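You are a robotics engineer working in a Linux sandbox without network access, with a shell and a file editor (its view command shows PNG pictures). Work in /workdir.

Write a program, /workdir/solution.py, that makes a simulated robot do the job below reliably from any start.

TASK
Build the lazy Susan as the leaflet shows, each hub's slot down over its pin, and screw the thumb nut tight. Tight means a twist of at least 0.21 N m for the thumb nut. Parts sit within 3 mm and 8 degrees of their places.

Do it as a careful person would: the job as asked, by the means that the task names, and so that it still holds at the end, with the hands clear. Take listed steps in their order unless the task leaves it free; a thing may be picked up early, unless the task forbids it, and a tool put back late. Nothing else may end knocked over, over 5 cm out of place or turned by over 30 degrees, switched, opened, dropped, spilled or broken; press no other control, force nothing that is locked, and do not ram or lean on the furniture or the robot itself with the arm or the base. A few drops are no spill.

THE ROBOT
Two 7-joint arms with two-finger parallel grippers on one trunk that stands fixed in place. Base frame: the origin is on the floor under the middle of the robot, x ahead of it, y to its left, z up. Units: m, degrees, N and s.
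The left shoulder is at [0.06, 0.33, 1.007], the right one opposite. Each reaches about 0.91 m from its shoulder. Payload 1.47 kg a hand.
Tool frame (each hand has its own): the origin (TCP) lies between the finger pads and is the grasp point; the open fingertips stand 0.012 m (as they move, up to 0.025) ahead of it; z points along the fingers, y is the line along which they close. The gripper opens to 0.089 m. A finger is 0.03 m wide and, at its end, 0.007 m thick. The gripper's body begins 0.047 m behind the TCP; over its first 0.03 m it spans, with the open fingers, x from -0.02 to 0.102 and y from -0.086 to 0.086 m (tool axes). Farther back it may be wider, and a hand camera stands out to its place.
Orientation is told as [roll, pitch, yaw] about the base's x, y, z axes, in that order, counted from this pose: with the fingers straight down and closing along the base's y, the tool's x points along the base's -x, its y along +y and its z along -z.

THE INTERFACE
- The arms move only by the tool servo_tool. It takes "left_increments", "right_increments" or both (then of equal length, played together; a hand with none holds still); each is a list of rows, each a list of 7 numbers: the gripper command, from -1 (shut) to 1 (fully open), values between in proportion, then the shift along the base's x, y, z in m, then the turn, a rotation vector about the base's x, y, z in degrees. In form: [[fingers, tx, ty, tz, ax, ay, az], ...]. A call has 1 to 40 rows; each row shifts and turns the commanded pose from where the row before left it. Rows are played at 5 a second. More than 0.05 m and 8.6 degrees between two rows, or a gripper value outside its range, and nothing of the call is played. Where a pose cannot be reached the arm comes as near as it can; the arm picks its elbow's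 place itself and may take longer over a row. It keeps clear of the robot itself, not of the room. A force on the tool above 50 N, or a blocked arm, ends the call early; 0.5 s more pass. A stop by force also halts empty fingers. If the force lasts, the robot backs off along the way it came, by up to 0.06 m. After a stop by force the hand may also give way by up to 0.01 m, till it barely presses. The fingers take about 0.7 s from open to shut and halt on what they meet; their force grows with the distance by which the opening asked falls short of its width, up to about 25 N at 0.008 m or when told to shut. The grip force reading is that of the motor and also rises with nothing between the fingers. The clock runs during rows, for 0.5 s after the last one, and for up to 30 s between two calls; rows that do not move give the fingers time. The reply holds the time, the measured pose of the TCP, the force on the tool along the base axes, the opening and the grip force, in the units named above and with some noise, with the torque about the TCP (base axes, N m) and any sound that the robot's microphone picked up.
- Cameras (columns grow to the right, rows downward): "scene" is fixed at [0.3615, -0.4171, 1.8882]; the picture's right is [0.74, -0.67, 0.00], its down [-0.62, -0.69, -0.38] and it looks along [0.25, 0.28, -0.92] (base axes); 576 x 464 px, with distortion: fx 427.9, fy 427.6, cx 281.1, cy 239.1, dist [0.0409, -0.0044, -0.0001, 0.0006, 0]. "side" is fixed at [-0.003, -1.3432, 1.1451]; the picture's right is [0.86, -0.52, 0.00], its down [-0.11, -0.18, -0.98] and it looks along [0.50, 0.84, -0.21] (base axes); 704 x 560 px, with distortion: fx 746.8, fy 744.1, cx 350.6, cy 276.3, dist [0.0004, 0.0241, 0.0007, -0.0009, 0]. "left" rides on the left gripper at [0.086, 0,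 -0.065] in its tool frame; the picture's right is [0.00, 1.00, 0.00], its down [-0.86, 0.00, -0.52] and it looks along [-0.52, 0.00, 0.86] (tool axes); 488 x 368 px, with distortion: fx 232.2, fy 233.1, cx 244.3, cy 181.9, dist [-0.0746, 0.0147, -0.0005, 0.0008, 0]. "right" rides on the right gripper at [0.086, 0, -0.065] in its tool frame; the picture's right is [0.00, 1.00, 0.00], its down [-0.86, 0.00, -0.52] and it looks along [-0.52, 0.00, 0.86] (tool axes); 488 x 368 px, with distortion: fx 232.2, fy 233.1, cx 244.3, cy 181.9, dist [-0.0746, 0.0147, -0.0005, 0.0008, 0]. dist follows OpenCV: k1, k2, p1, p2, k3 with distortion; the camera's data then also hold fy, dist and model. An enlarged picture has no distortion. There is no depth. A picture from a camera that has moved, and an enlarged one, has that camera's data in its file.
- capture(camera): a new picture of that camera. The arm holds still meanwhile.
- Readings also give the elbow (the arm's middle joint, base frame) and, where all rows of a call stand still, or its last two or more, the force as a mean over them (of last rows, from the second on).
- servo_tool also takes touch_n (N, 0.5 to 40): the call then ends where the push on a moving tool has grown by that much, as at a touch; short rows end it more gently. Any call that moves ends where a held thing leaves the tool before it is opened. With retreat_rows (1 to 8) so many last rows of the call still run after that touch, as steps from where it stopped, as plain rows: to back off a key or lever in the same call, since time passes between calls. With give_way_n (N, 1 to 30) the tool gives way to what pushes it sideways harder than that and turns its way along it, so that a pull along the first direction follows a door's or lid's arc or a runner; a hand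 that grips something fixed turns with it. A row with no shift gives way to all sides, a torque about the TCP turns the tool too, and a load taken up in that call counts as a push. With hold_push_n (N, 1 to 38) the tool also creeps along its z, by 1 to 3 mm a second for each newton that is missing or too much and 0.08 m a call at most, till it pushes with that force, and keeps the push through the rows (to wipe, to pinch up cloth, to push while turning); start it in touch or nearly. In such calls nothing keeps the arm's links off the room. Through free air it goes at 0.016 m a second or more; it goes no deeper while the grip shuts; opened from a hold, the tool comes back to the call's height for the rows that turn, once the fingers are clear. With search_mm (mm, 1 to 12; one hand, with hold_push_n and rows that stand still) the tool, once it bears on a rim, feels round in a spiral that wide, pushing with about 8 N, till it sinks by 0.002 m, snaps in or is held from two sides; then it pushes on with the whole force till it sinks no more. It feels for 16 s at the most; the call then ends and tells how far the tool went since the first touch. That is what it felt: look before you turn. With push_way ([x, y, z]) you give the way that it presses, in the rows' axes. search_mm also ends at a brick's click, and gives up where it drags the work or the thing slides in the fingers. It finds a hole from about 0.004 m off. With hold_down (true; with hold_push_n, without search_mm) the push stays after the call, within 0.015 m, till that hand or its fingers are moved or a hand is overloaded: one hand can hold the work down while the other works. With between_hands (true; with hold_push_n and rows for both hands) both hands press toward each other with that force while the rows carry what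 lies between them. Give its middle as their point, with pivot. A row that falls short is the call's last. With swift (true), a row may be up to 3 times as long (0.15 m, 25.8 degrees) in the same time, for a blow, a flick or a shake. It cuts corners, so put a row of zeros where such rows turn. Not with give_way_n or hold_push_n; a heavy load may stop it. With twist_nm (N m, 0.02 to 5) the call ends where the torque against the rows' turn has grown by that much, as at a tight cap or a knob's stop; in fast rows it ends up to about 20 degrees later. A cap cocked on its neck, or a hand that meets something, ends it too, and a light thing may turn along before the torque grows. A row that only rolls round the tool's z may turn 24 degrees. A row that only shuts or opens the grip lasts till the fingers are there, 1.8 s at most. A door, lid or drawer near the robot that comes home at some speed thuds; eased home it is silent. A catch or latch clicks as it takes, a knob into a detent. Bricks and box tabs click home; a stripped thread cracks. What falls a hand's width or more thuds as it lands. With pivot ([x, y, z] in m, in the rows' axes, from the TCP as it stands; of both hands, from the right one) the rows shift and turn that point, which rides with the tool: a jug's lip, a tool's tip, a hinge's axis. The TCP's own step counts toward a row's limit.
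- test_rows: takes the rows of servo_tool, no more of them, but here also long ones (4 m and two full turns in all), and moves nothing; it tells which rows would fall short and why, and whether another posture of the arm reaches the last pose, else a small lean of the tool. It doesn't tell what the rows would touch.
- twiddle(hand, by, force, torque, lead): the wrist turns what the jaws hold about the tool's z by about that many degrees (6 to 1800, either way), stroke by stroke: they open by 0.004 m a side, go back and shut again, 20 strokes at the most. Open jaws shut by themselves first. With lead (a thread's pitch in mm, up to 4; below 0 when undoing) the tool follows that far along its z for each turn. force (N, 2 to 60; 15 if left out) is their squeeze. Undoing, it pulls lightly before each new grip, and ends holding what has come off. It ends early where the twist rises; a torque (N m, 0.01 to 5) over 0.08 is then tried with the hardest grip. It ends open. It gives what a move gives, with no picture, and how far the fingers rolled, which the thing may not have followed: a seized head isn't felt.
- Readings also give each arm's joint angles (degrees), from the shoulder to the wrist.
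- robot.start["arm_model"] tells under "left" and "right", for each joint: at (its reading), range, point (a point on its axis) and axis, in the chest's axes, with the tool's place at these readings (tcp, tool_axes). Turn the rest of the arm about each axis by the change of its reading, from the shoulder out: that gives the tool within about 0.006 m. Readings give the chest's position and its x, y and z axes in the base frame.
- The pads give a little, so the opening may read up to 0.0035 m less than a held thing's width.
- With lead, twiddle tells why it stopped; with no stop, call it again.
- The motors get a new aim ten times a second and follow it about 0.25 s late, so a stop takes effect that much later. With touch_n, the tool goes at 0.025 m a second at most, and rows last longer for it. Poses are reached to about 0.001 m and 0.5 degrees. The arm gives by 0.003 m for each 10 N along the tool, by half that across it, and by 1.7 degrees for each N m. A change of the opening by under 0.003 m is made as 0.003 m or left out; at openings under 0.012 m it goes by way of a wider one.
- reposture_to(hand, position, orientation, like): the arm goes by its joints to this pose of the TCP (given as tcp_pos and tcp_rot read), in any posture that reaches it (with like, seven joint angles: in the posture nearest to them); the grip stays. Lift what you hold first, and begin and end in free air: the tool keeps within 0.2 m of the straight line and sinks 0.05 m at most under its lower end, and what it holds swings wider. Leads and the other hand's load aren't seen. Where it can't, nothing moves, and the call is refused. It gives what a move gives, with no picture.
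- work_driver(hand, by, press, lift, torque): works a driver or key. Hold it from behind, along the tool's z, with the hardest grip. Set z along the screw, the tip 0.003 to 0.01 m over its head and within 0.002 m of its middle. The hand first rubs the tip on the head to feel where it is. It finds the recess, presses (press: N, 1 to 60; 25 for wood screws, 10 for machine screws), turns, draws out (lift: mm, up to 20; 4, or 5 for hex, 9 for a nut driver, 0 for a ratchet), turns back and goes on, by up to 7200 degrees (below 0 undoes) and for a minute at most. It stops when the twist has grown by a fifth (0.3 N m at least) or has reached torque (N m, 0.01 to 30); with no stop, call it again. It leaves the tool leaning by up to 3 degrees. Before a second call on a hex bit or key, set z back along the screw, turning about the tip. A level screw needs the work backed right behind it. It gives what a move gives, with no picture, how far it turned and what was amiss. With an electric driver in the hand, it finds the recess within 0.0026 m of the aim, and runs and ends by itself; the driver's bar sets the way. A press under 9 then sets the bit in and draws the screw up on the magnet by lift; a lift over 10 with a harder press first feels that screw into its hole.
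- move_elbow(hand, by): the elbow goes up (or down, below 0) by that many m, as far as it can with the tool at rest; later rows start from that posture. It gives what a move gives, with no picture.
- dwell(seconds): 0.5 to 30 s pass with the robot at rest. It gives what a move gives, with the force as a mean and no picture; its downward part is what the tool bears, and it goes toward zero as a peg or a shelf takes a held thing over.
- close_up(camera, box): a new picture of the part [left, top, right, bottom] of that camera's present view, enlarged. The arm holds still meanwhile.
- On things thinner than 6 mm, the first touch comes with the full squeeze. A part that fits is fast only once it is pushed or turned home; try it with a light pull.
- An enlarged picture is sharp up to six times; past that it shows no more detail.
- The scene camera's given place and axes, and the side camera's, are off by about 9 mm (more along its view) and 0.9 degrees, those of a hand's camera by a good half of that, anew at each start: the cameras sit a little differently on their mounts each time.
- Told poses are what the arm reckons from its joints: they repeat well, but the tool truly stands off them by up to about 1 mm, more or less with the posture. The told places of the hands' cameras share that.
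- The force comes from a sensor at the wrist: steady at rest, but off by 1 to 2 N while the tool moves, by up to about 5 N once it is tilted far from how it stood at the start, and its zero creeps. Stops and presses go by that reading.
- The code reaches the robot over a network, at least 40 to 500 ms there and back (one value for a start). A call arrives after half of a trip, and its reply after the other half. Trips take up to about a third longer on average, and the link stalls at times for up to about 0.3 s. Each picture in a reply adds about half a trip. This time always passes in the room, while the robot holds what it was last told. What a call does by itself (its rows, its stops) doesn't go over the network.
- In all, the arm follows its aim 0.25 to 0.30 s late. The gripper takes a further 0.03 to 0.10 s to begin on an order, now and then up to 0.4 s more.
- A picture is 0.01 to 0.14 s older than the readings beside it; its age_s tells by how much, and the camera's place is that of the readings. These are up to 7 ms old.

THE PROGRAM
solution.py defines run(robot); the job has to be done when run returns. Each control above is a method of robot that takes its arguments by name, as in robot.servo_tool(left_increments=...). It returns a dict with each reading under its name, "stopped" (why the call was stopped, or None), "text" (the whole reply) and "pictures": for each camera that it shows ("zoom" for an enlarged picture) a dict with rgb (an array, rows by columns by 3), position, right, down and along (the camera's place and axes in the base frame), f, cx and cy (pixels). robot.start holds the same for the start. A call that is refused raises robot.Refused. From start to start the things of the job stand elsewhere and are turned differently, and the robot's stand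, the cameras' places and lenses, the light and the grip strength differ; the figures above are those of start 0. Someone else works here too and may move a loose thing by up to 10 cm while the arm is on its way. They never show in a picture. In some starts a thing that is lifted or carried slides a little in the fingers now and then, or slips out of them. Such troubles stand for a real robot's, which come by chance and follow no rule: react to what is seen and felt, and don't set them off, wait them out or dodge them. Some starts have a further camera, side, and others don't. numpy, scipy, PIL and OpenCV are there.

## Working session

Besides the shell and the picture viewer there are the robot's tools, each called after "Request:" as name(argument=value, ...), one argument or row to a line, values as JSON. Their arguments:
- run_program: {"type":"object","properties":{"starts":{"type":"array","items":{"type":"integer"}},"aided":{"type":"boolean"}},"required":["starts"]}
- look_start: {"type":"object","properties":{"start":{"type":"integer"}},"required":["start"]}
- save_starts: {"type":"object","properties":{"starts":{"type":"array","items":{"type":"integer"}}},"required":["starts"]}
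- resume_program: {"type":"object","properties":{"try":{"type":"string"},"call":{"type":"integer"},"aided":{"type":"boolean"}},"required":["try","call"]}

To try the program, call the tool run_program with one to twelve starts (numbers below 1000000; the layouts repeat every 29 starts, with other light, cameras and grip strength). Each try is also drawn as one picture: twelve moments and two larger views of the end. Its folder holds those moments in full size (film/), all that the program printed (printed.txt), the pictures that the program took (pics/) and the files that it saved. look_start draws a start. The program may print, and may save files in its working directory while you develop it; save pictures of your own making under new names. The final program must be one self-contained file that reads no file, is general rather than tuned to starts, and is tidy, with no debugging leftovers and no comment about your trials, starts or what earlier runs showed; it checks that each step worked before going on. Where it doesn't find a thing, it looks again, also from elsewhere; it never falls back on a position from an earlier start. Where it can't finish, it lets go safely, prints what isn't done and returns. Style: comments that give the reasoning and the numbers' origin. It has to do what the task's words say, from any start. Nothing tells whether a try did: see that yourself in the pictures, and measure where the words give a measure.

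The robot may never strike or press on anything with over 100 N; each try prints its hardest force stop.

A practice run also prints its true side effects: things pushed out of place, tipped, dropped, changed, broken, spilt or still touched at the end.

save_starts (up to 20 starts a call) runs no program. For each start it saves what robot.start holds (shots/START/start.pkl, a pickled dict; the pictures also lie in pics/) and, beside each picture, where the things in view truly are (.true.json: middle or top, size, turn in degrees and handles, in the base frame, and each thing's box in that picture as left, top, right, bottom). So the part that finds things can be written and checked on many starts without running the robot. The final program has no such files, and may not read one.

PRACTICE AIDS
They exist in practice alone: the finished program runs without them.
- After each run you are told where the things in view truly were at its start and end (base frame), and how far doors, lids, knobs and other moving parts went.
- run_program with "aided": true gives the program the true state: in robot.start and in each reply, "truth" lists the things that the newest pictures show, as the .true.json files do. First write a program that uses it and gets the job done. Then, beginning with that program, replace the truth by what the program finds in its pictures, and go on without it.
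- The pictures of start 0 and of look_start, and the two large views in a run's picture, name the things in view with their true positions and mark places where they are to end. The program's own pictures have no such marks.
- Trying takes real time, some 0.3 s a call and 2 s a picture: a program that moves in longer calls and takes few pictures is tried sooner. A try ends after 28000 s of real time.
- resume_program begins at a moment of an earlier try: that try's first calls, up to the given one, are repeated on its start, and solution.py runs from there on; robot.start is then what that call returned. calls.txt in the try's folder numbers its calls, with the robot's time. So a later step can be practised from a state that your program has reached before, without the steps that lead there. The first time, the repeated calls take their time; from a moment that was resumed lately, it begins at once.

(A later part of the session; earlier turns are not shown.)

```bash
cd /workdir && cat src/00_head.py src/10_geometry.py src/20_view.py
```

```text
"""Build the lazy Susan: pole, two tiers (pin, hub, ring, shelf, collar), pivot plate and thumb nut.

Everything is located by laying a part's known outline over the edges in the hand cameras' pictures.
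Lengths are in m and angles in degrees, except inside fits, where small turns are in radians.
"""
from collections import namedtuple
from contextlib import suppress
from functools import partial
from itertools import product

import cv2
import numpy as np
from scipy.spatial.transform import Rotation

# ---------------------------------------------------------------- the kit, as measured in close-ups

TABLE = 0.740                 # height of the table top
BASE_HALF, BASE_TOP = 0.1098, TABLE + 0.0114
SOCKET_TOP, SOCKET_R = TABLE + 0.042, 0.0189
SLOT_HALF = (0.0043, 0.0096)              # the socket's slot; its long side lies along the base's y

# The pole's own frame: origin in the middle of its shoulder, z up the pole, x along the cross holes.
POLE_R, POLE_LENGTH = 0.0095, 0.2247      # from the shoulder to the top face
TANG_HALF, TANG_LENGTH = (0.004, 0.0093), 0.025
STUD_R, STUD_LENGTH, PITCH = 0.004, 0.0208, 0.00125
HOLE_R, HOLE_HEIGHTS = 0.0034, (0.020, 0.1355)
POLE_ON_REST = TABLE + 0.019              # height of its axis as it is laid out

PIN_R, PIN_HALF = 0.003, 0.025
PIN_ON_REST = TABLE + 0.0165
PIN_THROUGH = 0.028                       # from this depth on, a pin's tip shows behind the pole

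# radius and height are those of what the fingers take (for a shelf, its boss); bore is the hole's
# radius, bevel its lead-in; grip is how high over the part's underside the fingers' low corner goes.
Round = namedtuple("Round", "radius height bore bevel grip")
ROUND = {
    "hub": Round(0.0219, 0.022, 0.010, 0.0008, 0.005),
    "ring": Round(0.0209, 0.008, 0.010, 0.0007, 0.0018),
    "shelf": Round(0.017, 0.030, 0.010, 0.0003, 0.011),
    "collar": Round(0.0159, 0.014, 0.010, 0.0006, 0.003),
    "plate": Round(0.0269, 0.012, 0.0044, 0.0007, 0.002),
    "nut": Round(0.0158, 0.015, 0.0046, 0.0008, 0.0035),
}
TRAY_R, TRAY_HEIGHT = 0.128, 0.026        # a shelf's rim
TRAY_FLOOR = 0.004                        # the thickness of its floor
DOT_R, DOT_CIRCLE = 0.0018, 0.020         # the four dots on either face of the pivot plate
NOTCH_WIDTH = 0.007                       # the slot in a hub's underside
HUB_DROP = 0.006                          # a seated hub's underside is this far under its pin's axis

# ---------------------------------------------------------------- the gripper, in its tool frame

FULL_OPENING = 0.089
PAD_HALF, FINGER_THICKNESS = 0.0147, 0.0074
# A finger's pad, back and links as blocks: half width along x, then corners as (y, z) from the pad's tip.
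FINGER_BLOCKS = [(0.0158, [(-0.0006, -0.0005), (0.008, -0.0005), (0.008, -0.04), (-0.0006, -0.04)]),
                 (0.0158, [(0.005, -0.0185), (0.0125, -0.0185), (0.0125, -0.04), (0.005, -0.04)]),
                 (0.021, [(0.0, -0.038), (0.016, -0.038), (0.045, -0.066), (0.045, -0.07), (0.0, -0.07)])]
# Ranges along x, y and z of the body's front, the body and wrist, the box under it and the camera.
BODY_BOXES = [((-0.02, 0.04), (-0.05, 0.05), (-0.06, -0.047)), ((-0.032, 0.045), (-0.05, 0.05), (-0.24, -0.08)),
              ((-0.054, -0.04), (-0.028, 0.028), (-0.14, -0.081)), ((0.06, 0.102), (-0.04, 0.04), (-0.09, -0.052))]
CAMERA_AT = np.array([0.086, 0.0, -0.065])
CAMERA_AXES = np.array([[0.0, 1.0, 0.0], [-0.8561, 0.0, -0.5168], [-0.5168, 0.0, 0.8561]])

ORIGIN, UP = np.zeros(3), np.array([0.0, 0.0, 1.0])


def fingertip(opening):
    """How far the tips stand ahead of the TCP: they swing on 55 mm links, from 12 mm (open) to 25 mm."""
    return np.sqrt(0.055 ** 2 - (opening / 2 - 0.009) ** 2) - 0.030


def low_corner(opening):
    """The pads' corner that is lowest with the camera on top."""
    return np.array([-PAD_HALF, 0, fingertip(opening)])

# ---------------------------------------------------------------- geometry

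def unit(v):
    return np.asarray(v, float) / np.linalg.norm(v)


def rotation(vector):
    """Rotation matrix of a rotation vector in radians."""
    angle = np.linalg.norm(vector)
    if angle < 1e-12:
        return np.eye(3)
    x, y, z = np.asarray(vector) / angle
    k = np.array([[0, -z, y], [z, 0, -x], [-y, x, 0]])
    return np.eye(3) + np.sin(angle) * k + (1 - np.cos(angle)) * k @ k


def about(axis, degrees):
    return rotation(np.radians(degrees) * unit(axis))


def yawed(degrees):
    return about(UP, degrees)


def turn_of(matrix):
    """Rotation vector in degrees."""
    return Rotation.from_matrix(matrix).as_rotvec(degrees=True)


def swing(a, b):
    """The least rotation that takes direction a to direction b."""
    axis = np.cross(unit(a), unit(b))
    sine = np.linalg.norm(axis)
    return rotation(axis / sine * np.arctan2(sine, unit(a) @ unit(b))) if sine > 1e-9 else np.eye(3)


def heading(degrees):
    return yawed(degrees)[:, 0]


def azimuth(v):
    return float(np.degrees(np.arctan2(v[1], v[0])))


def wrap(degrees, period=360):
    return (degrees + period / 2) % period - period / 2


def at_height(p, z):
    return np.array([p[0], p[1], z])


def apart(a, b):
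    """The distance between two places on the map."""
    return np.hypot(a[0] - b[0], a[1] - b[1])


def tool(towards, pitch=60):
    """Tool axes with the camera on top and the fingers tipped up from straight down by pitch."""
    s, c = np.sin(np.radians(pitch)), np.cos(np.radians(pitch))
    return yawed(towards) @ np.array([[c, 0, s], [0, -1, 0], [s, 0, -c]])


# An outline is an array of shape (2, n, 3): n points on a thing's edges, and the edges' directions.

def segment(a, b, n):
    a, b = np.asarray(a, float), np.asarray(b, float)
    steps = (np.arange(n)[:, None] + 0.5) / n
    return np.array([a + steps * (b - a), np.tile(unit(b - a), (n, 1))])


def arc(radius, z, n, middle=0.0, half=np.pi):
    a = middle + half * (2 * (np.arange(n) + 0.5) / n - 1)
    return np.array([np.c_[radius * np.cos(a), radius * np.sin(a), np.full(n, z)],
                     np.c_[-np.sin(a), np.cos(a), np.zeros(n)]])


def rectangle(half_x, half_y, z, n):
    corners = np.array([[half_x, half_y, z], [-half_x, half_y, z], [-half_x, -half_y, z], [half_x, -half_y, z]])
    return join(*[segment(0.9 * a + 0.1 * b, 0.1 * a + 0.9 * b, n) for a, b in zip(corners, np.roll(corners, 1, 0))])


def flanks(eye, radius, z0, z1, n):
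    """The two lines that bound a cylinder round the z axis, as seen from eye."""
    middle, half = np.arctan2(eye[1], eye[0]), np.arccos(min(radius / np.hypot(eye[0], eye[1]), 1))
    sides = [radius * np.array([np.cos(a), np.sin(a), 0]) for a in (middle - half, middle + half)]
    return join(*[segment(side + z0 * UP, side + z1 * UP, n) for side in sides])


def join(*outlines):
    return np.concatenate(outlines, axis=1)


def placed(outline, origin, axes=np.eye(3)):
    points, directions = outline @ axes.T
    return np.array([points + origin, directions])


# ---------------------------------------------------------------- pictures

def edge_field(image, sigma):
    """Each pixel's edge direction as (cos, sin) of the doubled angle, so that light on dark counts like
    dark on light. Its length nears 1 from a step of some 10 grey levels on, whatever the exposure."""
    smooth = cv2.GaussianBlur(image, (0, 0), sigma)
    gx, gy = (cv2.Sobel(smooth, cv2.CV_32F, dx, 1 - dx, scale=sigma / 8) for dx in (1, 0))
    xx, yy, xy = (gx * gx).mean(2), (gy * gy).mean(2), (gx * gy).mean(2)
    return np.array([xx - yy, 2 * xy]) / (xx + yy + 2.5 ** 2)


Edges = namedtuple("Edges", "pixels across weight visible")


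class View:
    """One picture of a hand's camera, with the tool's pose and the fingers' opening at that moment.

    mount is what the camera's given data are off by: shift and turn in tool axes, and focal scale.
    """

    def __init__(self, picture, opening, mount):
        self.image = picture["rgb"].astype(np.float32)
        self.smooth = cv2.GaussianBlur(self.image, (0, 0), 0.8)
        self.size = np.array(self.image.shape[1::-1])
        self.given_focal = np.array([picture["f"], picture.get("fy", picture["f"])])
        self.centre = np.array([picture["cx"], picture["cy"]]) - 0.5   # given from the first pixel's corner
        self.lens = np.array(picture.get("dist", np.zeros(5)), float)
        u, _, v = np.linalg.svd(np.array([picture["right"], picture["down"], picture["along"]], float))
        self.tool_axes = (u @ v).T @ CAMERA_AXES
        self.tcp = np.array(picture["position"]) - self.tool_axes @ CAMERA_AT
        self.opening = opening
        self.fields = {}
        self.set_mount(mount)
        self.clear = np.pad(np.ones(self.size[::-1] - 6, np.uint8), 3)
        self.hide_finger(self, 1)
        self.hide_finger(self, -1)

    def set_mount(self, mount):
        self.eye = self.tcp + self.tool_axes @ (CAMERA_AT + mount[:3])
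        self.axes = CAMERA_AXES @ rotation(mount[3:6]).T @ self.tool_axes.T
        self.focal = self.given_focal * (1 + mount[6])

    def project(self, points):
        q = (np.asarray(points) - self.eye) @ self.axes.T
        depth = np.maximum(q[..., 2], 1e-3)
        x, y = q[..., 0] / depth, q[..., 1] / depth
        k1, k2, p1, p2, k3 = self.lens
        r2 = x * x + y * y
        k = 1 + r2 * (k1 + r2 * (k2 + r2 * k3))
        bent = [x * k + 2 * p1 * x * y + p2 * (r2 + 2 * x * x), y * k + p1 * (r2 + 2 * y * y) + 2 * p2 * x * y]
        return np.stack(bent, -1) * self.focal + self.centre

    def pixels(self, length, point):
        """How many pixels a length spans at that point."""
        return length * self.focal[0] / max((point - self.eye) @ self.axes[2], 0.01)

    def behind(self, point, z):
        """The place at the height z that is seen where point is."""
        return self.eye + (point - self.eye) * (z - self.eye[2]) / (point[2] - self.eye[2])

    def hide(self, corners):
        """Mark where a convex body is in the picture, so that its edges are not taken for a part's."""
        pixels = np.clip(self.project(corners), -5000, 5000)
        cv2.fillConvexPoly(self.clear, cv2.convexHull(pixels.round().astype(np.int32)), 0)

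    def hide_finger(self, owner, side):
        """owner is a view of the hand to which the finger belongs."""
        tip, w = fingertip(owner.opening), owner.opening / 2
        for half, section in FINGER_BLOCKS:
            corners = np.array([[x, side * (w + y), tip + z] for x in (half, -half) for y, z in section])
            self.hide(corners @ owner.tool_axes.T + owner.tcp)

    def lookup(self, array, pixels):
        index = np.clip(pixels.round(), 0, self.size - 1).astype(int)
        return array[..., index[..., 1], index[..., 0]]

    def colours(self, pixels):
        flat = np.clip(pixels, -9, 9999).astype(np.float32).reshape(len(pixels), -1, 2)
        found = cv2.remap(self.smooth, flat[..., 0], flat[..., 1], cv2.INTER_LINEAR, borderMode=cv2.BORDER_REPLICATE)
        return found.reshape(*pixels.shape[:-1], 3)

    def table_colour(self):
        """Most things are greyer than the brown table, and the tan board is brighter."""
        points = np.stack(np.meshgrid(*np.linspace(AREA[0], AREA[1], 120).T, [TABLE]), -1).reshape(-1, 3)
        rays, pixels = points - self.eye, self.project(points)
        seen = (rays @ self.axes[2] > 0.5 * np.linalg.norm(rays, axis=1)) & (self.lookup(self.clear, pixels) > 0)
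        colours = self.colours(pixels[seen]) + 1 if seen.sum() > 20 else self.smooth.reshape(-1, 3) + 1
        redness = colours[:, 0] / colours[:, 2]
        brown = colours[redness >= 0.8 * np.percentile(redness, 80)]
        return np.median(brown[brown.sum(1) <= np.percentile(brown.sum(1), 60)], 0)

    def trace(self, outline):
        """An outline's pixels, and the unit vectors along it in the picture."""
        pixels = self.project(outline[0])
        along = self.project(outline[0] + 1e-4 * outline[1]) - pixels
        return pixels, along / (np.linalg.norm(along, axis=1)[:, None] + 1e-12)

    def search(self, outline, reach, step):
        """Slide an outline over the picture, by up to reach in steps of step (both in m at its
        distance): the best shift in pixels, and its score, which is near 1 where edges run along
        all that is seen of it and near 0 on mere texture."""
        stride = max(1, round(self.pixels(step, outline[0].mean(0))))
        if stride not in self.fields:
            self.fields[stride] = edge_field(self.image, max(0.8, 0.7 * stride))
        steps = max(1, round(self.pixels(reach, outline[0].mean(0)) / stride))
        shifts = np.mgrid[-steps:steps + 1, -steps:steps + 1].reshape(2, -1).T
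        pixels, along = self.trace(outline)
        wanted = np.array([along[:, 1] ** 2 - along[:, 0] ** 2, -2 * along[:, 0] * along[:, 1]])
        moved = pixels + stride * shifts[:, None]
        clear = self.lookup(self.clear, moved)
        scores = ((self.lookup(self.fields[stride], moved) * wanted[:, None]).sum(0) * clear).sum(1)
        # Of two like matches the nearer one wins.
        scores *= (1 - 0.1 * (shifts ** 2).sum(1) / steps ** 2) / np.maximum(clear.sum(1), 0.6 * len(pixels))
        return stride * shifts[scores.argmax()], scores.max()

    def edges(self, outline, reach, shift=0):
        """For each point of an outline, the nearest clear edge within reach pixels across it."""
        pixels, along = self.trace(outline)
        pixels = pixels + shift
        across = np.c_[along[:, 1], -along[:, 0]]
        offsets = np.arange(-reach - 1.5, reach + 1.51, 0.5)
        patch = (pixels[:, None, None] + offsets[:, None, None] * across[:, None, None]
                 + np.arange(-2, 3)[:, None] * along[:, None, None])
        profile = self.colours(patch).mean(2)
        slope = np.linalg.norm(profile[:, 2:] - profile[:, :-2], axis=2)
        before, here, after, offsets = slope[:, :-2], slope[:, 1:-1], slope[:, 2:], offsets[2:-2]
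        merit = ((here >= after) & (here > before)) * np.minimum(here, 25)
        merit = merit * np.exp(-0.5 * (offsets / (0.8 * reach + 0.5)) ** 2)
        best = (np.arange(len(pixels)), merit.argmax(1))
        a, b, c = before[best], here[best], after[best]
        found = pixels + across * (offsets[best[1]] + 0.25 * (a - c) / np.minimum(a - 2 * b + c, -1e-6))[:, None]
        visible = self.lookup(self.clear, pixels) * self.lookup(self.clear, found)
        return Edges(found, across, visible * (merit[best] > 1.5) * np.minimum(b / 8, 1), visible)


def locate(views, model, starts, spread, reach, step=0.0007, drift=0.0):
    """Adjust a model's numbers till its outlines, model(numbers, view), lie on the edges in all views.

    Of the starts the one is taken whose outlines are best found within reach (m); spread tells how far
    each number may be from it, and drift how far the later views' places may be off against the first's.
    Returns the numbers and, for each outline, the least share of it that has an edge in a view.
    """
    tried = [[view.search(outline, reach, step) for view in views for outline in model(np.array(start, float), view)]
             for start in starts]
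    best = int(np.argmax([sum(score for _, score in found) for found in tried]))
    start, n = np.array(starts[best], float), len(spread)
    shifts, change = [shift for shift, _ in tried[best]], np.zeros(n + 3 * (len(views) - 1))

    def outlines(change):
        offsets = np.r_[0, 0, 0, drift * change[n:]].reshape(-1, 3)
        return ((view, placed(outline, offset)) for view, offset in zip(views, offsets)
                for outline in model(start + change[:n] * spread, view))

    def misfits(change):
        return np.concatenate([((view.project(outline[0]) - e.pixels) * e.across).sum(1)
                               for (view, outline), e in zip(outlines(change), edges)])

    for band in (5, 5, 3, 2, 2):
        edges = [view.edges(outline, band, shift) for (view, outline), shift in zip(outlines(change), shifts)]
        weight = np.concatenate([e.weight for e in edges]) ** 2
        misfit = misfits(change)
        slopes = np.array([(misfits(change + 0.01 * one) - misfit) / 0.01 for one in np.eye(len(change))]).T
        before = change
        # Least squares in which far edges count less and less: some belong to reflections or other
        # things. Neighbouring points err alike, so the start is given the weight of four of them.
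        for noise in (20, 5, 2, 1, 1) if np.any(shifts) else [band / 4] * 4:
            trusted = slopes.T * weight / (noise ** 2 + (misfit + slopes @ (change - before)) ** 2)
            prior = 4 / max(noise, 1) ** 2 * np.eye(len(change))
            change = np.linalg.solve(trusted @ slopes + prior, trusted @ (slopes @ before - misfit))
        shifts = np.zeros((len(shifts), 2))
    fits = np.split((np.abs(misfits(change)) < 1.5) & (weight > 0.06), np.cumsum([len(e.weight) for e in edges])[:-1])
    shares = [fit.sum() / max(e.visible.sum(), 0.5 * len(fit)) for fit, e in zip(fits, edges)]
    return start + change[:n] * spread, np.reshape(shares, (len(views), -1)).min(0)
```

```bash
cd /workdir && cat src/30_locate.py src/35_spot.py
```

```text
# ---------------------------------------------------------------- locating things

def finger_outline(view):
    """The edges of both fingers that stand against the background; their tips are bevelled by 1.6 mm."""
    tip, w = fingertip(view.opening) - 0.0016, view.opening / 2 + 0.0001
    parts = []
    for s in (1, -1):
        inner, outer = s * w, s * (w + 0.0068)
        parts += [segment([-0.0142, inner, tip - 0.034], [-0.0142, inner, tip - 0.005], 20),
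                  segment([-0.011, inner, tip], [0.010, inner, tip], 14),
                  segment([0.0164, outer, tip - 0.016], [0.0164, outer, tip - 0.005], 10),
                  segment([0.0164, inner + s * 0.003, tip - 0.0013], [0.0164, outer - s * 0.001, tip - 0.0013], 6)]
    return placed(join(*parts), view.tcp, view.tool_axes)


def base_outline(socket, yaw):
    board = rectangle(BASE_HALF, BASE_HALF, BASE_TOP - SOCKET_TOP, 12)
    return placed(join(board, rectangle(*SLOT_HALF, 0, 8), arc(SOCKET_R, 0, 32)), socket, yawed(yaw))


def calibrate_on_fingers(views):
    """The camera's mount, from the fingers in its pictures. That ties its place to the tool, but
    tells little about its turn. The given place may be 12 mm off."""
    def model(mount, view):
        view.set_mount(mount)
        return [finger_outline(view)]

    for view in views:
        view.clear[3:-3, 3:-3] = 1
    starts = [np.r_[depth * CAMERA_AXES[2], np.zeros(4)] for depth in np.arange(-0.012, 0.013, 0.003)]
    mount, (share,) = locate(views, model, starts, [0.005] * 3 + [0.002] * 3 + [0.0005], 0.015)
    return mount, share


def locate_base(view, socket, yaw):
    """Seen from afar by an unchecked camera, the base may be 3 cm off. Slid that far, its outline
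    fits only roughly, so a second pass follows."""
    def model(x, _):
        return [base_outline(at_height(x, SOCKET_TOP), np.degrees(x[2]))]

    x = np.r_[socket[:2], np.radians(yaw)]
    for reach, step in ((0.045, 0.003), (0.015, 0.0015)):
        starts = [x + np.radians(more) * UP for more in range(-12, 13, 3)]
        x, (share,) = locate([view], model, starts, [0.02, 0.02, 0.05], reach, step)
    return at_height(x, SOCKET_TOP), np.degrees(x[2]), share


def calibrate_on_base(views, socket, yaw):
    """The camera's mount and the socket's place and yaw, from pictures of it from several sides."""
    def model(x, view):
        view.set_mount(x[:7])
        return [finger_outline(view), base_outline(x[7:10], np.degrees(x[10]))]

    mount, _ = calibrate_on_fingers(views)
    for view in views:
        view.set_mount(mount)
    socket, yaw, _ = max((locate_base(view, socket, yaw) for view in views), key=lambda fit: fit[2])
    x, shares = locate(views, model, [np.r_[mount, socket, np.radians(yaw)]],
                       [0.005] * 3 + [0.015] * 3 + [0.002, 0.01, 0.01, 0.0006, 0.05], 0.015, 0.0015)
    return x[:7], x[7:10], np.degrees(x[10]), shares.min()


def top_face(kind, foot):
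    part = ROUND[kind]
    return placed(join(arc(part.radius, part.height - 0.0003, 48), arc(part.bore, part.height - part.bevel, 32)), foot)


def locate_lying(view, kind, foot):
    """A round part that stands level. It stands at foot's height unless another one fits clearly better,
    as when it has come down on something's edge."""
    def fit(z):
        top = view.behind(foot + ROUND[kind].height * UP, z + ROUND[kind].height)
        x, (share,) = locate([view], lambda x, v: [top_face(kind, at_height(x, z))], [top[:2]], [0.01, 0.01], 0.012)
        return at_height(x, z), share

    best = fit(foot[2])
    if best[1] < 0.8:
        other = max((fit(z) for z in foot[2] + np.arange(-0.012, 0.015, 0.003) if z > TABLE - 0.001), key=lambda f: f[1])
        best = other if other[1] > best[1] + 0.15 else best
    return best


def held_outlines(kind, foot, axes, eye):
    """The top's edge with the bore's near edge, and the bore's lower edge across from it. The bore's
    far edge at the top is left out: it is faint, and easily mistaken for the lower one."""
    part = ROUND[kind]
    eye = axes.T @ (eye - foot)
    near = np.arctan2(eye[1], eye[0])
    top = join(arc(part.radius, part.height - 0.0003, 48), arc(part.bore, part.height - part.bevel, 16, near, 1.2))
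    return [placed(outline, foot, axes) for outline in (top, arc(part.bore, part.bevel, 20, near + np.pi, 0.9))]


def locate_held(view, kind, foot, axes):
    """A round part between the pads. They fix it along the tool's y, but it may have slid or tipped in
    their plane. The camera looks almost along the bore, so only the bore's lower edge tells a tilt,
    and things seen through the bore can mimic that edge: a tilt is believed only where no such edge
    fits the part as it was taken, and another fits well."""
    middle = ROUND[kind].height * axes[:, 2]

    def pose(x):
        turn = rotation(x[3] * view.tool_axes[:, 1])
        return foot + view.tool_axes @ x[:3] + middle - turn @ middle, turn @ axes

    def fit(model, starts, tipping, reach):
        return locate([view], lambda x, v: model(*pose(x), v.eye), starts, [0.002, 0.0005, 0.002, tipping], reach, 0.0004)

    level, (share,) = fit(lambda *at: held_outlines(kind, *at)[:1], [np.zeros(4)], 1e-4, 0.012)
    x, shares = fit(partial(held_outlines, kind), [level], 0.03, 0.0004)
    if shares[1] < 0.6:
        x, shares = fit(partial(held_outlines, kind), [[*level[:3], np.radians(tip)] for tip in range(-20, 21, 2)], 0.02, 0.0004)
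    # A tilt is seen only to 1.5 degrees, and the bores' play takes up that much.
    return *pose(x if shares[1] >= 0.6 and abs(np.degrees(x[3])) > 2.5 else level), max(share, shares[0])


def locate_notch(view, foot):
    """Which way the slot under a standing hub runs: where its wall is darkest just over the table."""
    eye = view.eye - foot
    turns = azimuth(eye) + np.arange(-76, 76.1, 0.5)
    wall = np.array([[foot + ROUND["hub"].radius * heading(a) + z * UP for z in (0.002, 0.003, 0.004, 0.009, 0.011)] for a in turns])
    grey = view.colours(view.project(wall)).mean(2)
    darker = np.clip(1 - grey[:, :3].mean(1) / grey[:, 3:].mean(1), 0, 0.5)
    width = round(np.degrees(NOTCH_WIDTH / ROUND["hub"].radius) / 0.5)
    window = np.r_[-np.ones(8) / 16, np.ones(width) / width, -np.ones(8) / 16]
    score = np.convolve(darker, window, "valid")
    return wrap(turns[score.argmax() + len(window) // 2], 180), score.max()


def shows_notch_on_top(view, foot):
    """Whether a hub lies upside down. The other round parts are alike both ways."""
    hub = ROUND["hub"]
    sides = join(*[segment(*[[x * r, y * NOTCH_WIDTH / 2, hub.height] for r in (hub.bore + 0.001, hub.radius - 0.002)], 10)
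                   for x, y in product((1, -1), repeat=2)])
    return any(view.search(placed(sides, foot, yawed(yaw)), 0.0005, 0.0004)[1] > 0.4 for yaw in range(0, 180, 2))


def pin_axes(yaw, rise):
    """Axes with z along a pin, from its tail to its tip (radians)."""
    return rotation(yaw * UP) @ rotation([0, np.pi / 2 - rise, 0])


def pin_shaft(middle, axes, eye, back, front):
    return placed(flanks(axes.T @ (eye - middle), PIN_R, back, front, 14), middle, axes)


def pin_end(middle, axes, eye, end):
    """The pin's tail (end = -1) or tip (1), which is bevelled by 0.9 mm."""
    eye, z = axes.T @ (eye - middle), end * PIN_HALF
    faces_eye = (eye[2] - z) * end > 0
    rim = arc(PIN_R - 0.0009, z, 14, np.arctan2(eye[1], eye[0]) + np.pi * faces_eye, 1.2)
    return placed(join(flanks(eye, PIN_R, 0.76 * z, 0.95 * z, 7), rim), middle, axes)


def lying_pin_outline(x, view):
    pin = x[:3], pin_axes(*x[3:]), view.eye
    return [join(pin_end(*pin, -1), pin_shaft(*pin, -0.0235, 0.0235), pin_end(*pin, 1))]


def locate_lying_pin(views, middle, yaw):
    """A pin that may lie at any height and lean on something, from two sides or more. The first picture
    tells the lines of sight to its ends, and the others how far along them the ends are.
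    Returns its middle and axes, and the least share."""
    starts = [[*middle, np.radians(yaw + more), 0] for more in np.arange(-12, 13, 2)]
    x, _ = locate(views[:1], lying_pin_outline, starts, [0.01, 0.01, 0.01, 0.05, 0.001], 0.012, 0.0005)
    starts = []
    for lean in np.arange(-0.012, 0.013, 0.002):
        tail, tip = (views[0].behind(x[:3] + end * PIN_HALF * pin_axes(x[3], 0)[:, 2], x[2] + end * lean) for end in (-1, 1))
        starts.append([*(tail + tip) / 2, np.radians(azimuth(tip - tail)), np.arcsin(unit(tip - tail)[2])])
    x, shares = locate(views, lying_pin_outline, starts, [0.01, 0.01, 0.01, 0.05, 0.1], 0.01, 0.0005, drift=0.0002)
    # A slope is seen only to 4 degrees.
    return x[:3], pin_axes(x[3], x[4] * (abs(np.degrees(x[4])) > 4)), shares.min()


def relocate_pin(view, middle, axes):
    """The same from one picture, with the pin's height and slope known."""
    start = [*middle, np.radians(azimuth(axes[:, 2])), np.arcsin(axes[2, 2])]
    x, (share,) = locate([view], lying_pin_outline, [start], [0.01, 0.01, 0.0003, 0.05, 0.001], 0.006, 0.0005)
    return x[:3], pin_axes(*x[3:]), share


def hole_outline(height, eye):
    """The mouth of a cross hole on the eye's side, in the pole's frame."""
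    a = np.linspace(0, 2 * np.pi, 28, endpoint=False)
    y, z = HOLE_R * np.cos(a), HOLE_R * np.sin(a)
    x = np.sign(eye[0]) * np.sqrt(POLE_R ** 2 - y * y)
    directions = np.c_[y * z / x, -z, y]
    return np.array([np.c_[x, y, z + height], directions / np.linalg.norm(directions, axis=1)[:, None]])


def pole_at_hole(centre, yaw, eye):
    axes = rotation(yaw * UP)
    eye = axes.T @ (eye - centre)
    return placed(join(hole_outline(0, eye), flanks(eye, POLE_R, -0.012, 0.02, 14)), centre, axes)


def locate_pin_at_hole(own, other, hole, yaw, middle, axes):
    """A held pin and the hole before it, seen by the holding hand and by the other one.
    Returns the hole's middle and yaw, the pin's middle and axes, and the lesser share."""
    def pin(x):
        return middle + own.tool_axes @ x[4:7], rotation(own.tool_axes @ x[7:]) @ axes

    def model(x, v):
        held = join(pin_shaft(*pin(x), v.eye, -0.0065, 0.0235), pin_end(*pin(x), v.eye, 1))
        return [pole_at_hole(x[:3], x[3], v.eye), held]

    other.hide_finger(own, np.sign((other.eye - own.tcp) @ own.tool_axes[:, 1]))
    starts = [np.r_[hole, np.radians(yaw), 0, 0, 0, 0, np.radians(tip), 0] for tip in (0, -5, 5, -10, 10, -16, 16)]
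    x, shares = locate([own, other], model, starts, [0.003, 0.003, 0.001, 0.03, 0.004, 0.0004, 0.004, 0.004, 0.06, 0.004],
                       0.006, 0.0003, drift=0.0015)
    return x[:3], np.degrees(x[3]), *pin(x), shares.min()


def locate_pin_in_hole(views, hole, yaw, depth):
    """A pin that sticks in its hole by about depth. It hangs askew as far as its play lets it.
    Returns the hole's middle, the pin's middle and axes, and the least share."""
    def pin(x):
        mouth = x[:3] - POLE_R * heading(yaw) + (PIN_R - HOLE_R) * UP
        axes = pin_axes(x[4], x[5])
        return mouth + (x[3] - PIN_HALF) * axes[:, 2], axes

    def model(x, v):
        eye = yawed(-yaw) @ (v.eye - x[:3])
        pole = placed(join(flanks(eye, POLE_R, 0.004, 0.02, 12), hole_outline(0, eye)[:, 3:12]), x[:3], yawed(yaw))
        shaft = pin_shaft(*pin(x), v.eye, -0.019, PIN_HALF - x[3] - 0.0015)
        return [pole, pin_end(*pin(x), v.eye, -1), pin_end(*pin(x), v.eye, 1) if depth > PIN_THROUGH else shaft]

    # The hole is 0.8 mm wider than the pin, and its mouth is chamfered.
    hanging = 0.0012 / depth if depth < PIN_HALF else 0
    starts = [[*hole, depth + more, np.radians(yaw + skew), hanging] for more in (0, -0.004, 0.004) for skew in (0, -4, 4)]
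    x, shares = locate(views, model, starts, [0.001, 0.001, 0.0005, 0.004, 0.05, 0.05], 0.004, 0.0003, drift=0.0015)
    return x[:3], *pin(x), shares.min()


def tang_outline(eye):
    """The tang's edges that show, and the shoulder's, in the pole's frame."""
    (b, a), (sx, sy) = TANG_HALF, np.sign(eye[:2])
    corners = [(sx, 1), (sx, -1), (-sx if abs(eye[1]) > 0.35 * abs(eye[0]) else sx, sy)]
    parts = [segment([i * b, j * a, 0.002 - TANG_LENGTH], [i * b, j * a, -0.004], 12) for i, j in corners]
    parts.append(segment([sx * b, -0.85 * a, -TANG_LENGTH], [sx * b, 0.85 * a, -TANG_LENGTH], 14))
    return join(*parts, arc(POLE_R, 0, 14, np.arctan2(eye[1], eye[0]), 1.3))


def lying_axes(yaw):
    """The pole's axes as it is laid out, with its stud towards yaw (radians) and its tang on edge."""
    return rotation(yaw * UP) @ np.array([[0, 0, 1], [-1, 0, 0], [0, -1, 0]])


def lying_pole_outlines(shoulder, axes, eye):
    """The shaft, the tang's end and the stud's end."""
    eye = axes.T @ (eye - shoulder)
    near, top = np.arctan2(eye[1], eye[0]), POLE_LENGTH
    stud = join(flanks(eye, STUD_R, top + 0.003, top + STUD_LENGTH - 0.002, 10), flanks(eye, POLE_R, top - 0.02, top - 0.002, 6),
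                arc(STUD_R - 0.0005, top + STUD_LENGTH, 6, near, 1.0), arc(POLE_R - 0.0008, top, 12, near, 1.3))
    tang = join(tang_outline(eye), flanks(eye, POLE_R, 0.002, 0.02, 6))
    return [placed(outline, shoulder, axes) for outline in (flanks(eye, POLE_R, 0.02, top - 0.02, 30), tang, stud)]


def locate_lying_pole(view, middle, yaw, reach):
    """The pole with its stud towards about yaw. Returns the shaft's middle, the yaw, and the scores
    of the shaft, the tang's end and the stud's end."""
    def model(x, v):
        axes = lying_axes(x[2])
        return lying_pole_outlines(at_height(x, middle[2]) - POLE_LENGTH / 2 * axes[:, 2], axes, v.eye)

    # The long shaft is found first. The ends, which are easily mistaken, are then only slid along it.
    starts = [[*middle[:2], np.radians(yaw + more)] for more in (0, -1, 1, -2, 2, -3, 3)]
    x, _ = locate([view], lambda x, v: model(x, v)[:1], starts, [0.01, 0.01, 0.03], reach, 0.001)
    starts = [x + along * heading(np.degrees(x[2])) for along in np.arange(-3 * reach, 3 * reach, 0.001)]
    x, _ = locate([view], model, starts, [0.003, 0.003, 0.005], 0.001, 0.001)
    return at_height(x, middle[2]), np.degrees(x[2]), np.array([view.search(o, 0.0005, 0.0005)[1] for o in model(x, view)])


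def locate_tang(views, shoulder, axes, socket, yaw):
    """The held pole's lower end and the socket under it, from two sides.
    Returns the shoulder's place and the pole's axes, the socket's place and yaw, and the lesser share."""
    def model(x, v):
        turned = rotation(x[3:6]) @ axes
        eye = turned.T @ (v.eye - x[:3])
        pole = join(tang_outline(axes.T @ (v.eye - shoulder)), hole_outline(HOLE_HEIGHTS[0], eye), flanks(eye, POLE_R, 0.002, 0.04, 14))
        return [placed(pole, x[:3], turned), placed(join(rectangle(*SLOT_HALF, 0, 8), arc(SOCKET_R, 0, 32)), x[6:9], rotation(x[9] * UP))]

    starts = [np.r_[shoulder, 0, 0, np.radians(turn), socket, np.radians(yaw)] for turn in (0, -5, 5, -10, 10)]
    x, shares = locate(views, model, starts, [0.005] * 3 + [0.02, 0.02, 0.1] + [0.003, 0.003, 0.001, 0.01], 0.015, 0.0004, drift=0.0007)
    return x[:3], rotation(x[3:6]) @ axes, x[6:9], np.degrees(x[9]), shares.min()


def dots_outline(yaw):
    """The pivot plate's four dots, in its own frame."""
    return join(*[placed(arc(DOT_R, ROUND["plate"].height + 0.0004, 16), DOT_CIRCLE * heading(yaw + a)) for a in (0, 90, 180, 270)])


def stud_outline(eye):
    """The stud's tip; the origin is in the pole's top face."""
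    return join(arc(STUD_R - 0.001, STUD_LENGTH, 20), arc(STUD_R, STUD_LENGTH - 0.0015, 8, np.arctan2(eye[1], eye[0]), 1.2))


def locate_pole_top(view, top, bare):
    """Once the plate covers the top face, its dots stand in for that: its white rim hardly shows against the tray."""
    def model(x, v):
        eye = v.eye - x[:3]
        near = np.arctan2(eye[1], eye[0])
        below = [arc(POLE_R - 0.0016, 0, 24, near, 2.3), arc(POLE_R, -0.0015, 24, near, 2.3)] if bare else [dots_outline(np.degrees(x[3]))]
        return [placed(join(stud_outline(eye), *below), x[:3])]

    starts = [[*top, np.radians(yaw)] for yaw in ([0] if bare else range(0, 90, 3))]
    x, (share,) = locate([view], model, starts, [0.01, 0.01, 0.0004, 0.05], 0.015, 0.0005)
    return x[:3], share


# ---------------------------------------------------------------- spotting loose things

# The part of the table that the arms reach; the leaflet stands behind it.
AREA = np.array([[0.515, -0.72], [1.01, 0.56]])

# A top face's (brightness, blueness), as logarithms of its ratio to the brown table's: that cancels
# exposure and colour cast.
WHITE, BLUE, GREY, BLACK = (0.8, 0.38), (0.23, 0.93), (0.08, 0.39), (-0.5, 0.39)
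COLOUR = {"hub": WHITE, "ring": BLUE, "collar": GREY, "plate": WHITE, "nut": BLACK}

# place is the middle of the underside for round parts, of the axis for pins and the pole, and of
# the socket's top for the base. yaw is the way that a pin or the pole lies, or the base's x.
Sighting = namedtuple("Sighting", "kind place yaw score")


class Overhead:
    """A picture redrawn as a map with square cells, true to scale at the height z."""

    def __init__(self, view, z, cell):
        self.cell = cell
        # Farther than 0.42 m from the camera a pixel spans over 2 mm, too much for the small parts.
        reach = 0.42 if cell < 0.002 else 0.7
        low, high = np.maximum(AREA[0], view.eye[:2] - reach), np.minimum(AREA[1], view.eye[:2] + reach)
        self.cells = np.stack(np.meshgrid(*[np.arange(a, b, cell) for a, b in zip(low, high)], [z], indexing="ij"), -1)[:, :, 0]
        rays = self.cells - view.eye
        distance = np.linalg.norm(rays, axis=2)
        pixels = view.project(self.cells)
        # Far off its axis the lens formula folds back into the picture.
        valid = (rays @ view.axes[2] > 0.5 * distance) & (distance < reach)
        self.seen = (view.lookup(view.clear, pixels) * valid).astype(np.float32)
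        self.colours = view.colours(pixels)
        r, g, b = np.moveaxis(np.log((self.colours + 2) / (view.table_colour() + 2)), -1, 0).astype(np.float32)
        self.brightness, self.blueness, self.greenness = (r + g + b) / 3, b - r, g - (r + b) / 2

    def stencil(self, reach, yaw=0.0):
        """Offsets along and across yaw of the cells round a middle one, and their distances."""
        steps = np.arange(-int(reach / self.cell), int(reach / self.cell) + 1) * self.cell
        x, y = np.tensordot(yawed(-yaw)[:2, :2], np.meshgrid(steps, steps, indexing="ij"), 1)
        return x, y, np.hypot(x, y) + 1e-9

    def total(self, image, weights):
        return cv2.filter2D(image * self.seen, -1, weights.astype(np.float32), borderType=cv2.BORDER_CONSTANT)

    def mean(self, image, shape):
        """The mean of what is seen of a shape, laid round each cell; it fades where under 60% is seen."""
        return self.total(image, shape) / np.maximum(self.total(1, shape), 0.6 * shape.sum())

    def roundness(self, *radii):
        """For each radius, how much of a circle round each cell runs along edges."""
        field = edge_field(self.colours, 1.0)
        x, y, r = self.stencil(max(radii) + 3 * self.cell)
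        for radius in radii:
            ring = np.exp(-0.5 * ((r - radius) / (0.55 * self.cell)) ** 2)
            along = self.total(field[0], ring * (y * y - x * x) / r ** 2) + self.total(field[1], ring * 2 * x * y / r ** 2)
            yield along / np.maximum(self.total(1, ring), 0.75 * ring.sum())

    def best_yaw(self, shade, yaws, reach, shapes):
        """By how much shade is higher in the first of shapes(x, y) than in each of the others,
        at the yaw that suits each cell best."""
        scores = []
        for yaw in yaws:
            body, *borders = shapes(*self.stencil(reach, yaw)[:2])
            scores.append(np.min([self.total(shade, body / body.sum() - b / b.sum()) for b in borders], 0))
        return np.max(scores, 0), np.asarray(yaws)[np.argmax(scores, 0)]

    def peaks(self, kind, score, least, apart, drop=0.0, yaws=None):
        score, found = score.copy(), []
        while score.max() > least and len(found) < 4:
            at = np.unravel_index(score.argmax(), score.shape)
            found.append(Sighting(kind, self.cells[at] - drop * UP, 0.0 if yaws is None else yaws[at], score[at]))
            score[np.linalg.norm(self.cells - self.cells[at], axis=2) < apart] = -1
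        return found


def spot_small_round(view, kind, floor):
    """An edge round the top, one round the bore, and the right colour between them."""
    part = ROUND[kind]
    chart = Overhead(view, floor + part.height, 0.00125)
    outer, inner = chart.roundness(part.radius, part.bore)
    r = chart.stencil(part.radius)[2]
    face = (r > part.bore + 0.0015) & (r < part.radius - 0.0015)
    off = np.hypot((chart.mean(chart.brightness, face) - COLOUR[kind][0]) / 0.4,
                   (chart.mean(chart.blueness, face) - COLOUR[kind][1]) / 0.3)
    return chart.peaks(kind, (0.7 * outer + 0.3 * inner) * np.exp(-0.25 * off ** 4), 0.68, 0.03, part.height)


def spot_shelf(view, floor):
    """An edge along the rim, and white within it."""
    chart = Overhead(view, floor + TRAY_HEIGHT, 0.003)
    rim, = chart.roundness(TRAY_R)
    white = chart.mean(np.clip(chart.blueness / 0.25, 0, 1), chart.stencil(0.1)[2] < 0.1)
    return chart.peaks("shelf", rim * white, 0.65, 0.2, TRAY_HEIGHT)


def bar(half_length, half_width):
    """A bar, the strips on its two sides, and its continuation, so that a long edge does not pass."""
    def shapes(x, y):
        beside = [(np.abs(x) < half_length) & (np.abs(y - s * 2.8 * half_width) < 0.7 * half_width) for s in (1, -1)]
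        beyond = (np.abs(np.abs(x) - 1.4 * half_length) < 0.15 * half_length) & (np.abs(y) < 1.5 * half_width)
        return [(np.abs(x) < half_length) & (np.abs(y) < half_width), *beside, beyond]
    return shapes


def spot_pin(view, z):
    """Brass is greener and less blue than both the table and the wooden rest."""
    chart = Overhead(view, z, 0.00125)
    brass = np.clip((2 * chart.greenness - chart.blueness) / 0.7, 0, 1)
    score, yaws = chart.best_yaw(brass, np.arange(-90, 90, 10), 0.04, bar(PIN_HALF, 0.0025))
    return chart.peaks("pin", score, 0.42, 0.04, yaws=yaws)


def spot_pole(view, z):
    """The polished pole mirrors the grey ceiling along its top."""
    chart = Overhead(view, z, 0.003)
    score, yaws = chart.best_yaw(np.clip(chart.blueness / 0.3, 0, 1), np.arange(0, 180, 3), 0.18, bar(POLE_LENGTH / 2, 0.007))
    return chart.peaks("pole", score * (chart.cells[..., 0] < 0.9), 0.5, 0.2, yaws=yaws)


def spot_base(view):
    """A square tan board with a white socket in its middle."""
    def within_and_without(x, y):
        return [np.abs(np.maximum(np.abs(x), np.abs(y)) - BASE_HALF - s) < 0.006 for s in (-0.006, 0.006)]

    chart = Overhead(view, BASE_TOP, 0.003)
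    tan = ((chart.brightness > 0.15) & (chart.blueness < 0.1)).astype(np.float32)
    score, yaws = chart.best_yaw(tan, np.arange(-45, 45, 3), 0.175, within_and_without)
    socket = chart.mean(chart.brightness, chart.stencil(0.03)[2] < 0.03) > 0.4
    return chart.peaks("base", score * socket, 0.45, 0.2, BASE_TOP - SOCKET_TOP, yaws)


def spot(view, kind, floor=TABLE):
    if kind == "base":
        return spot_base(view)
    if kind == "pole":
        return spot_pole(view, POLE_ON_REST)
    if kind == "pin":
        return spot_pin(view, floor + PIN_ON_REST - TABLE)
    return spot_shelf(view, floor) if kind == "shelf" else spot_small_round(view, kind, floor)
```

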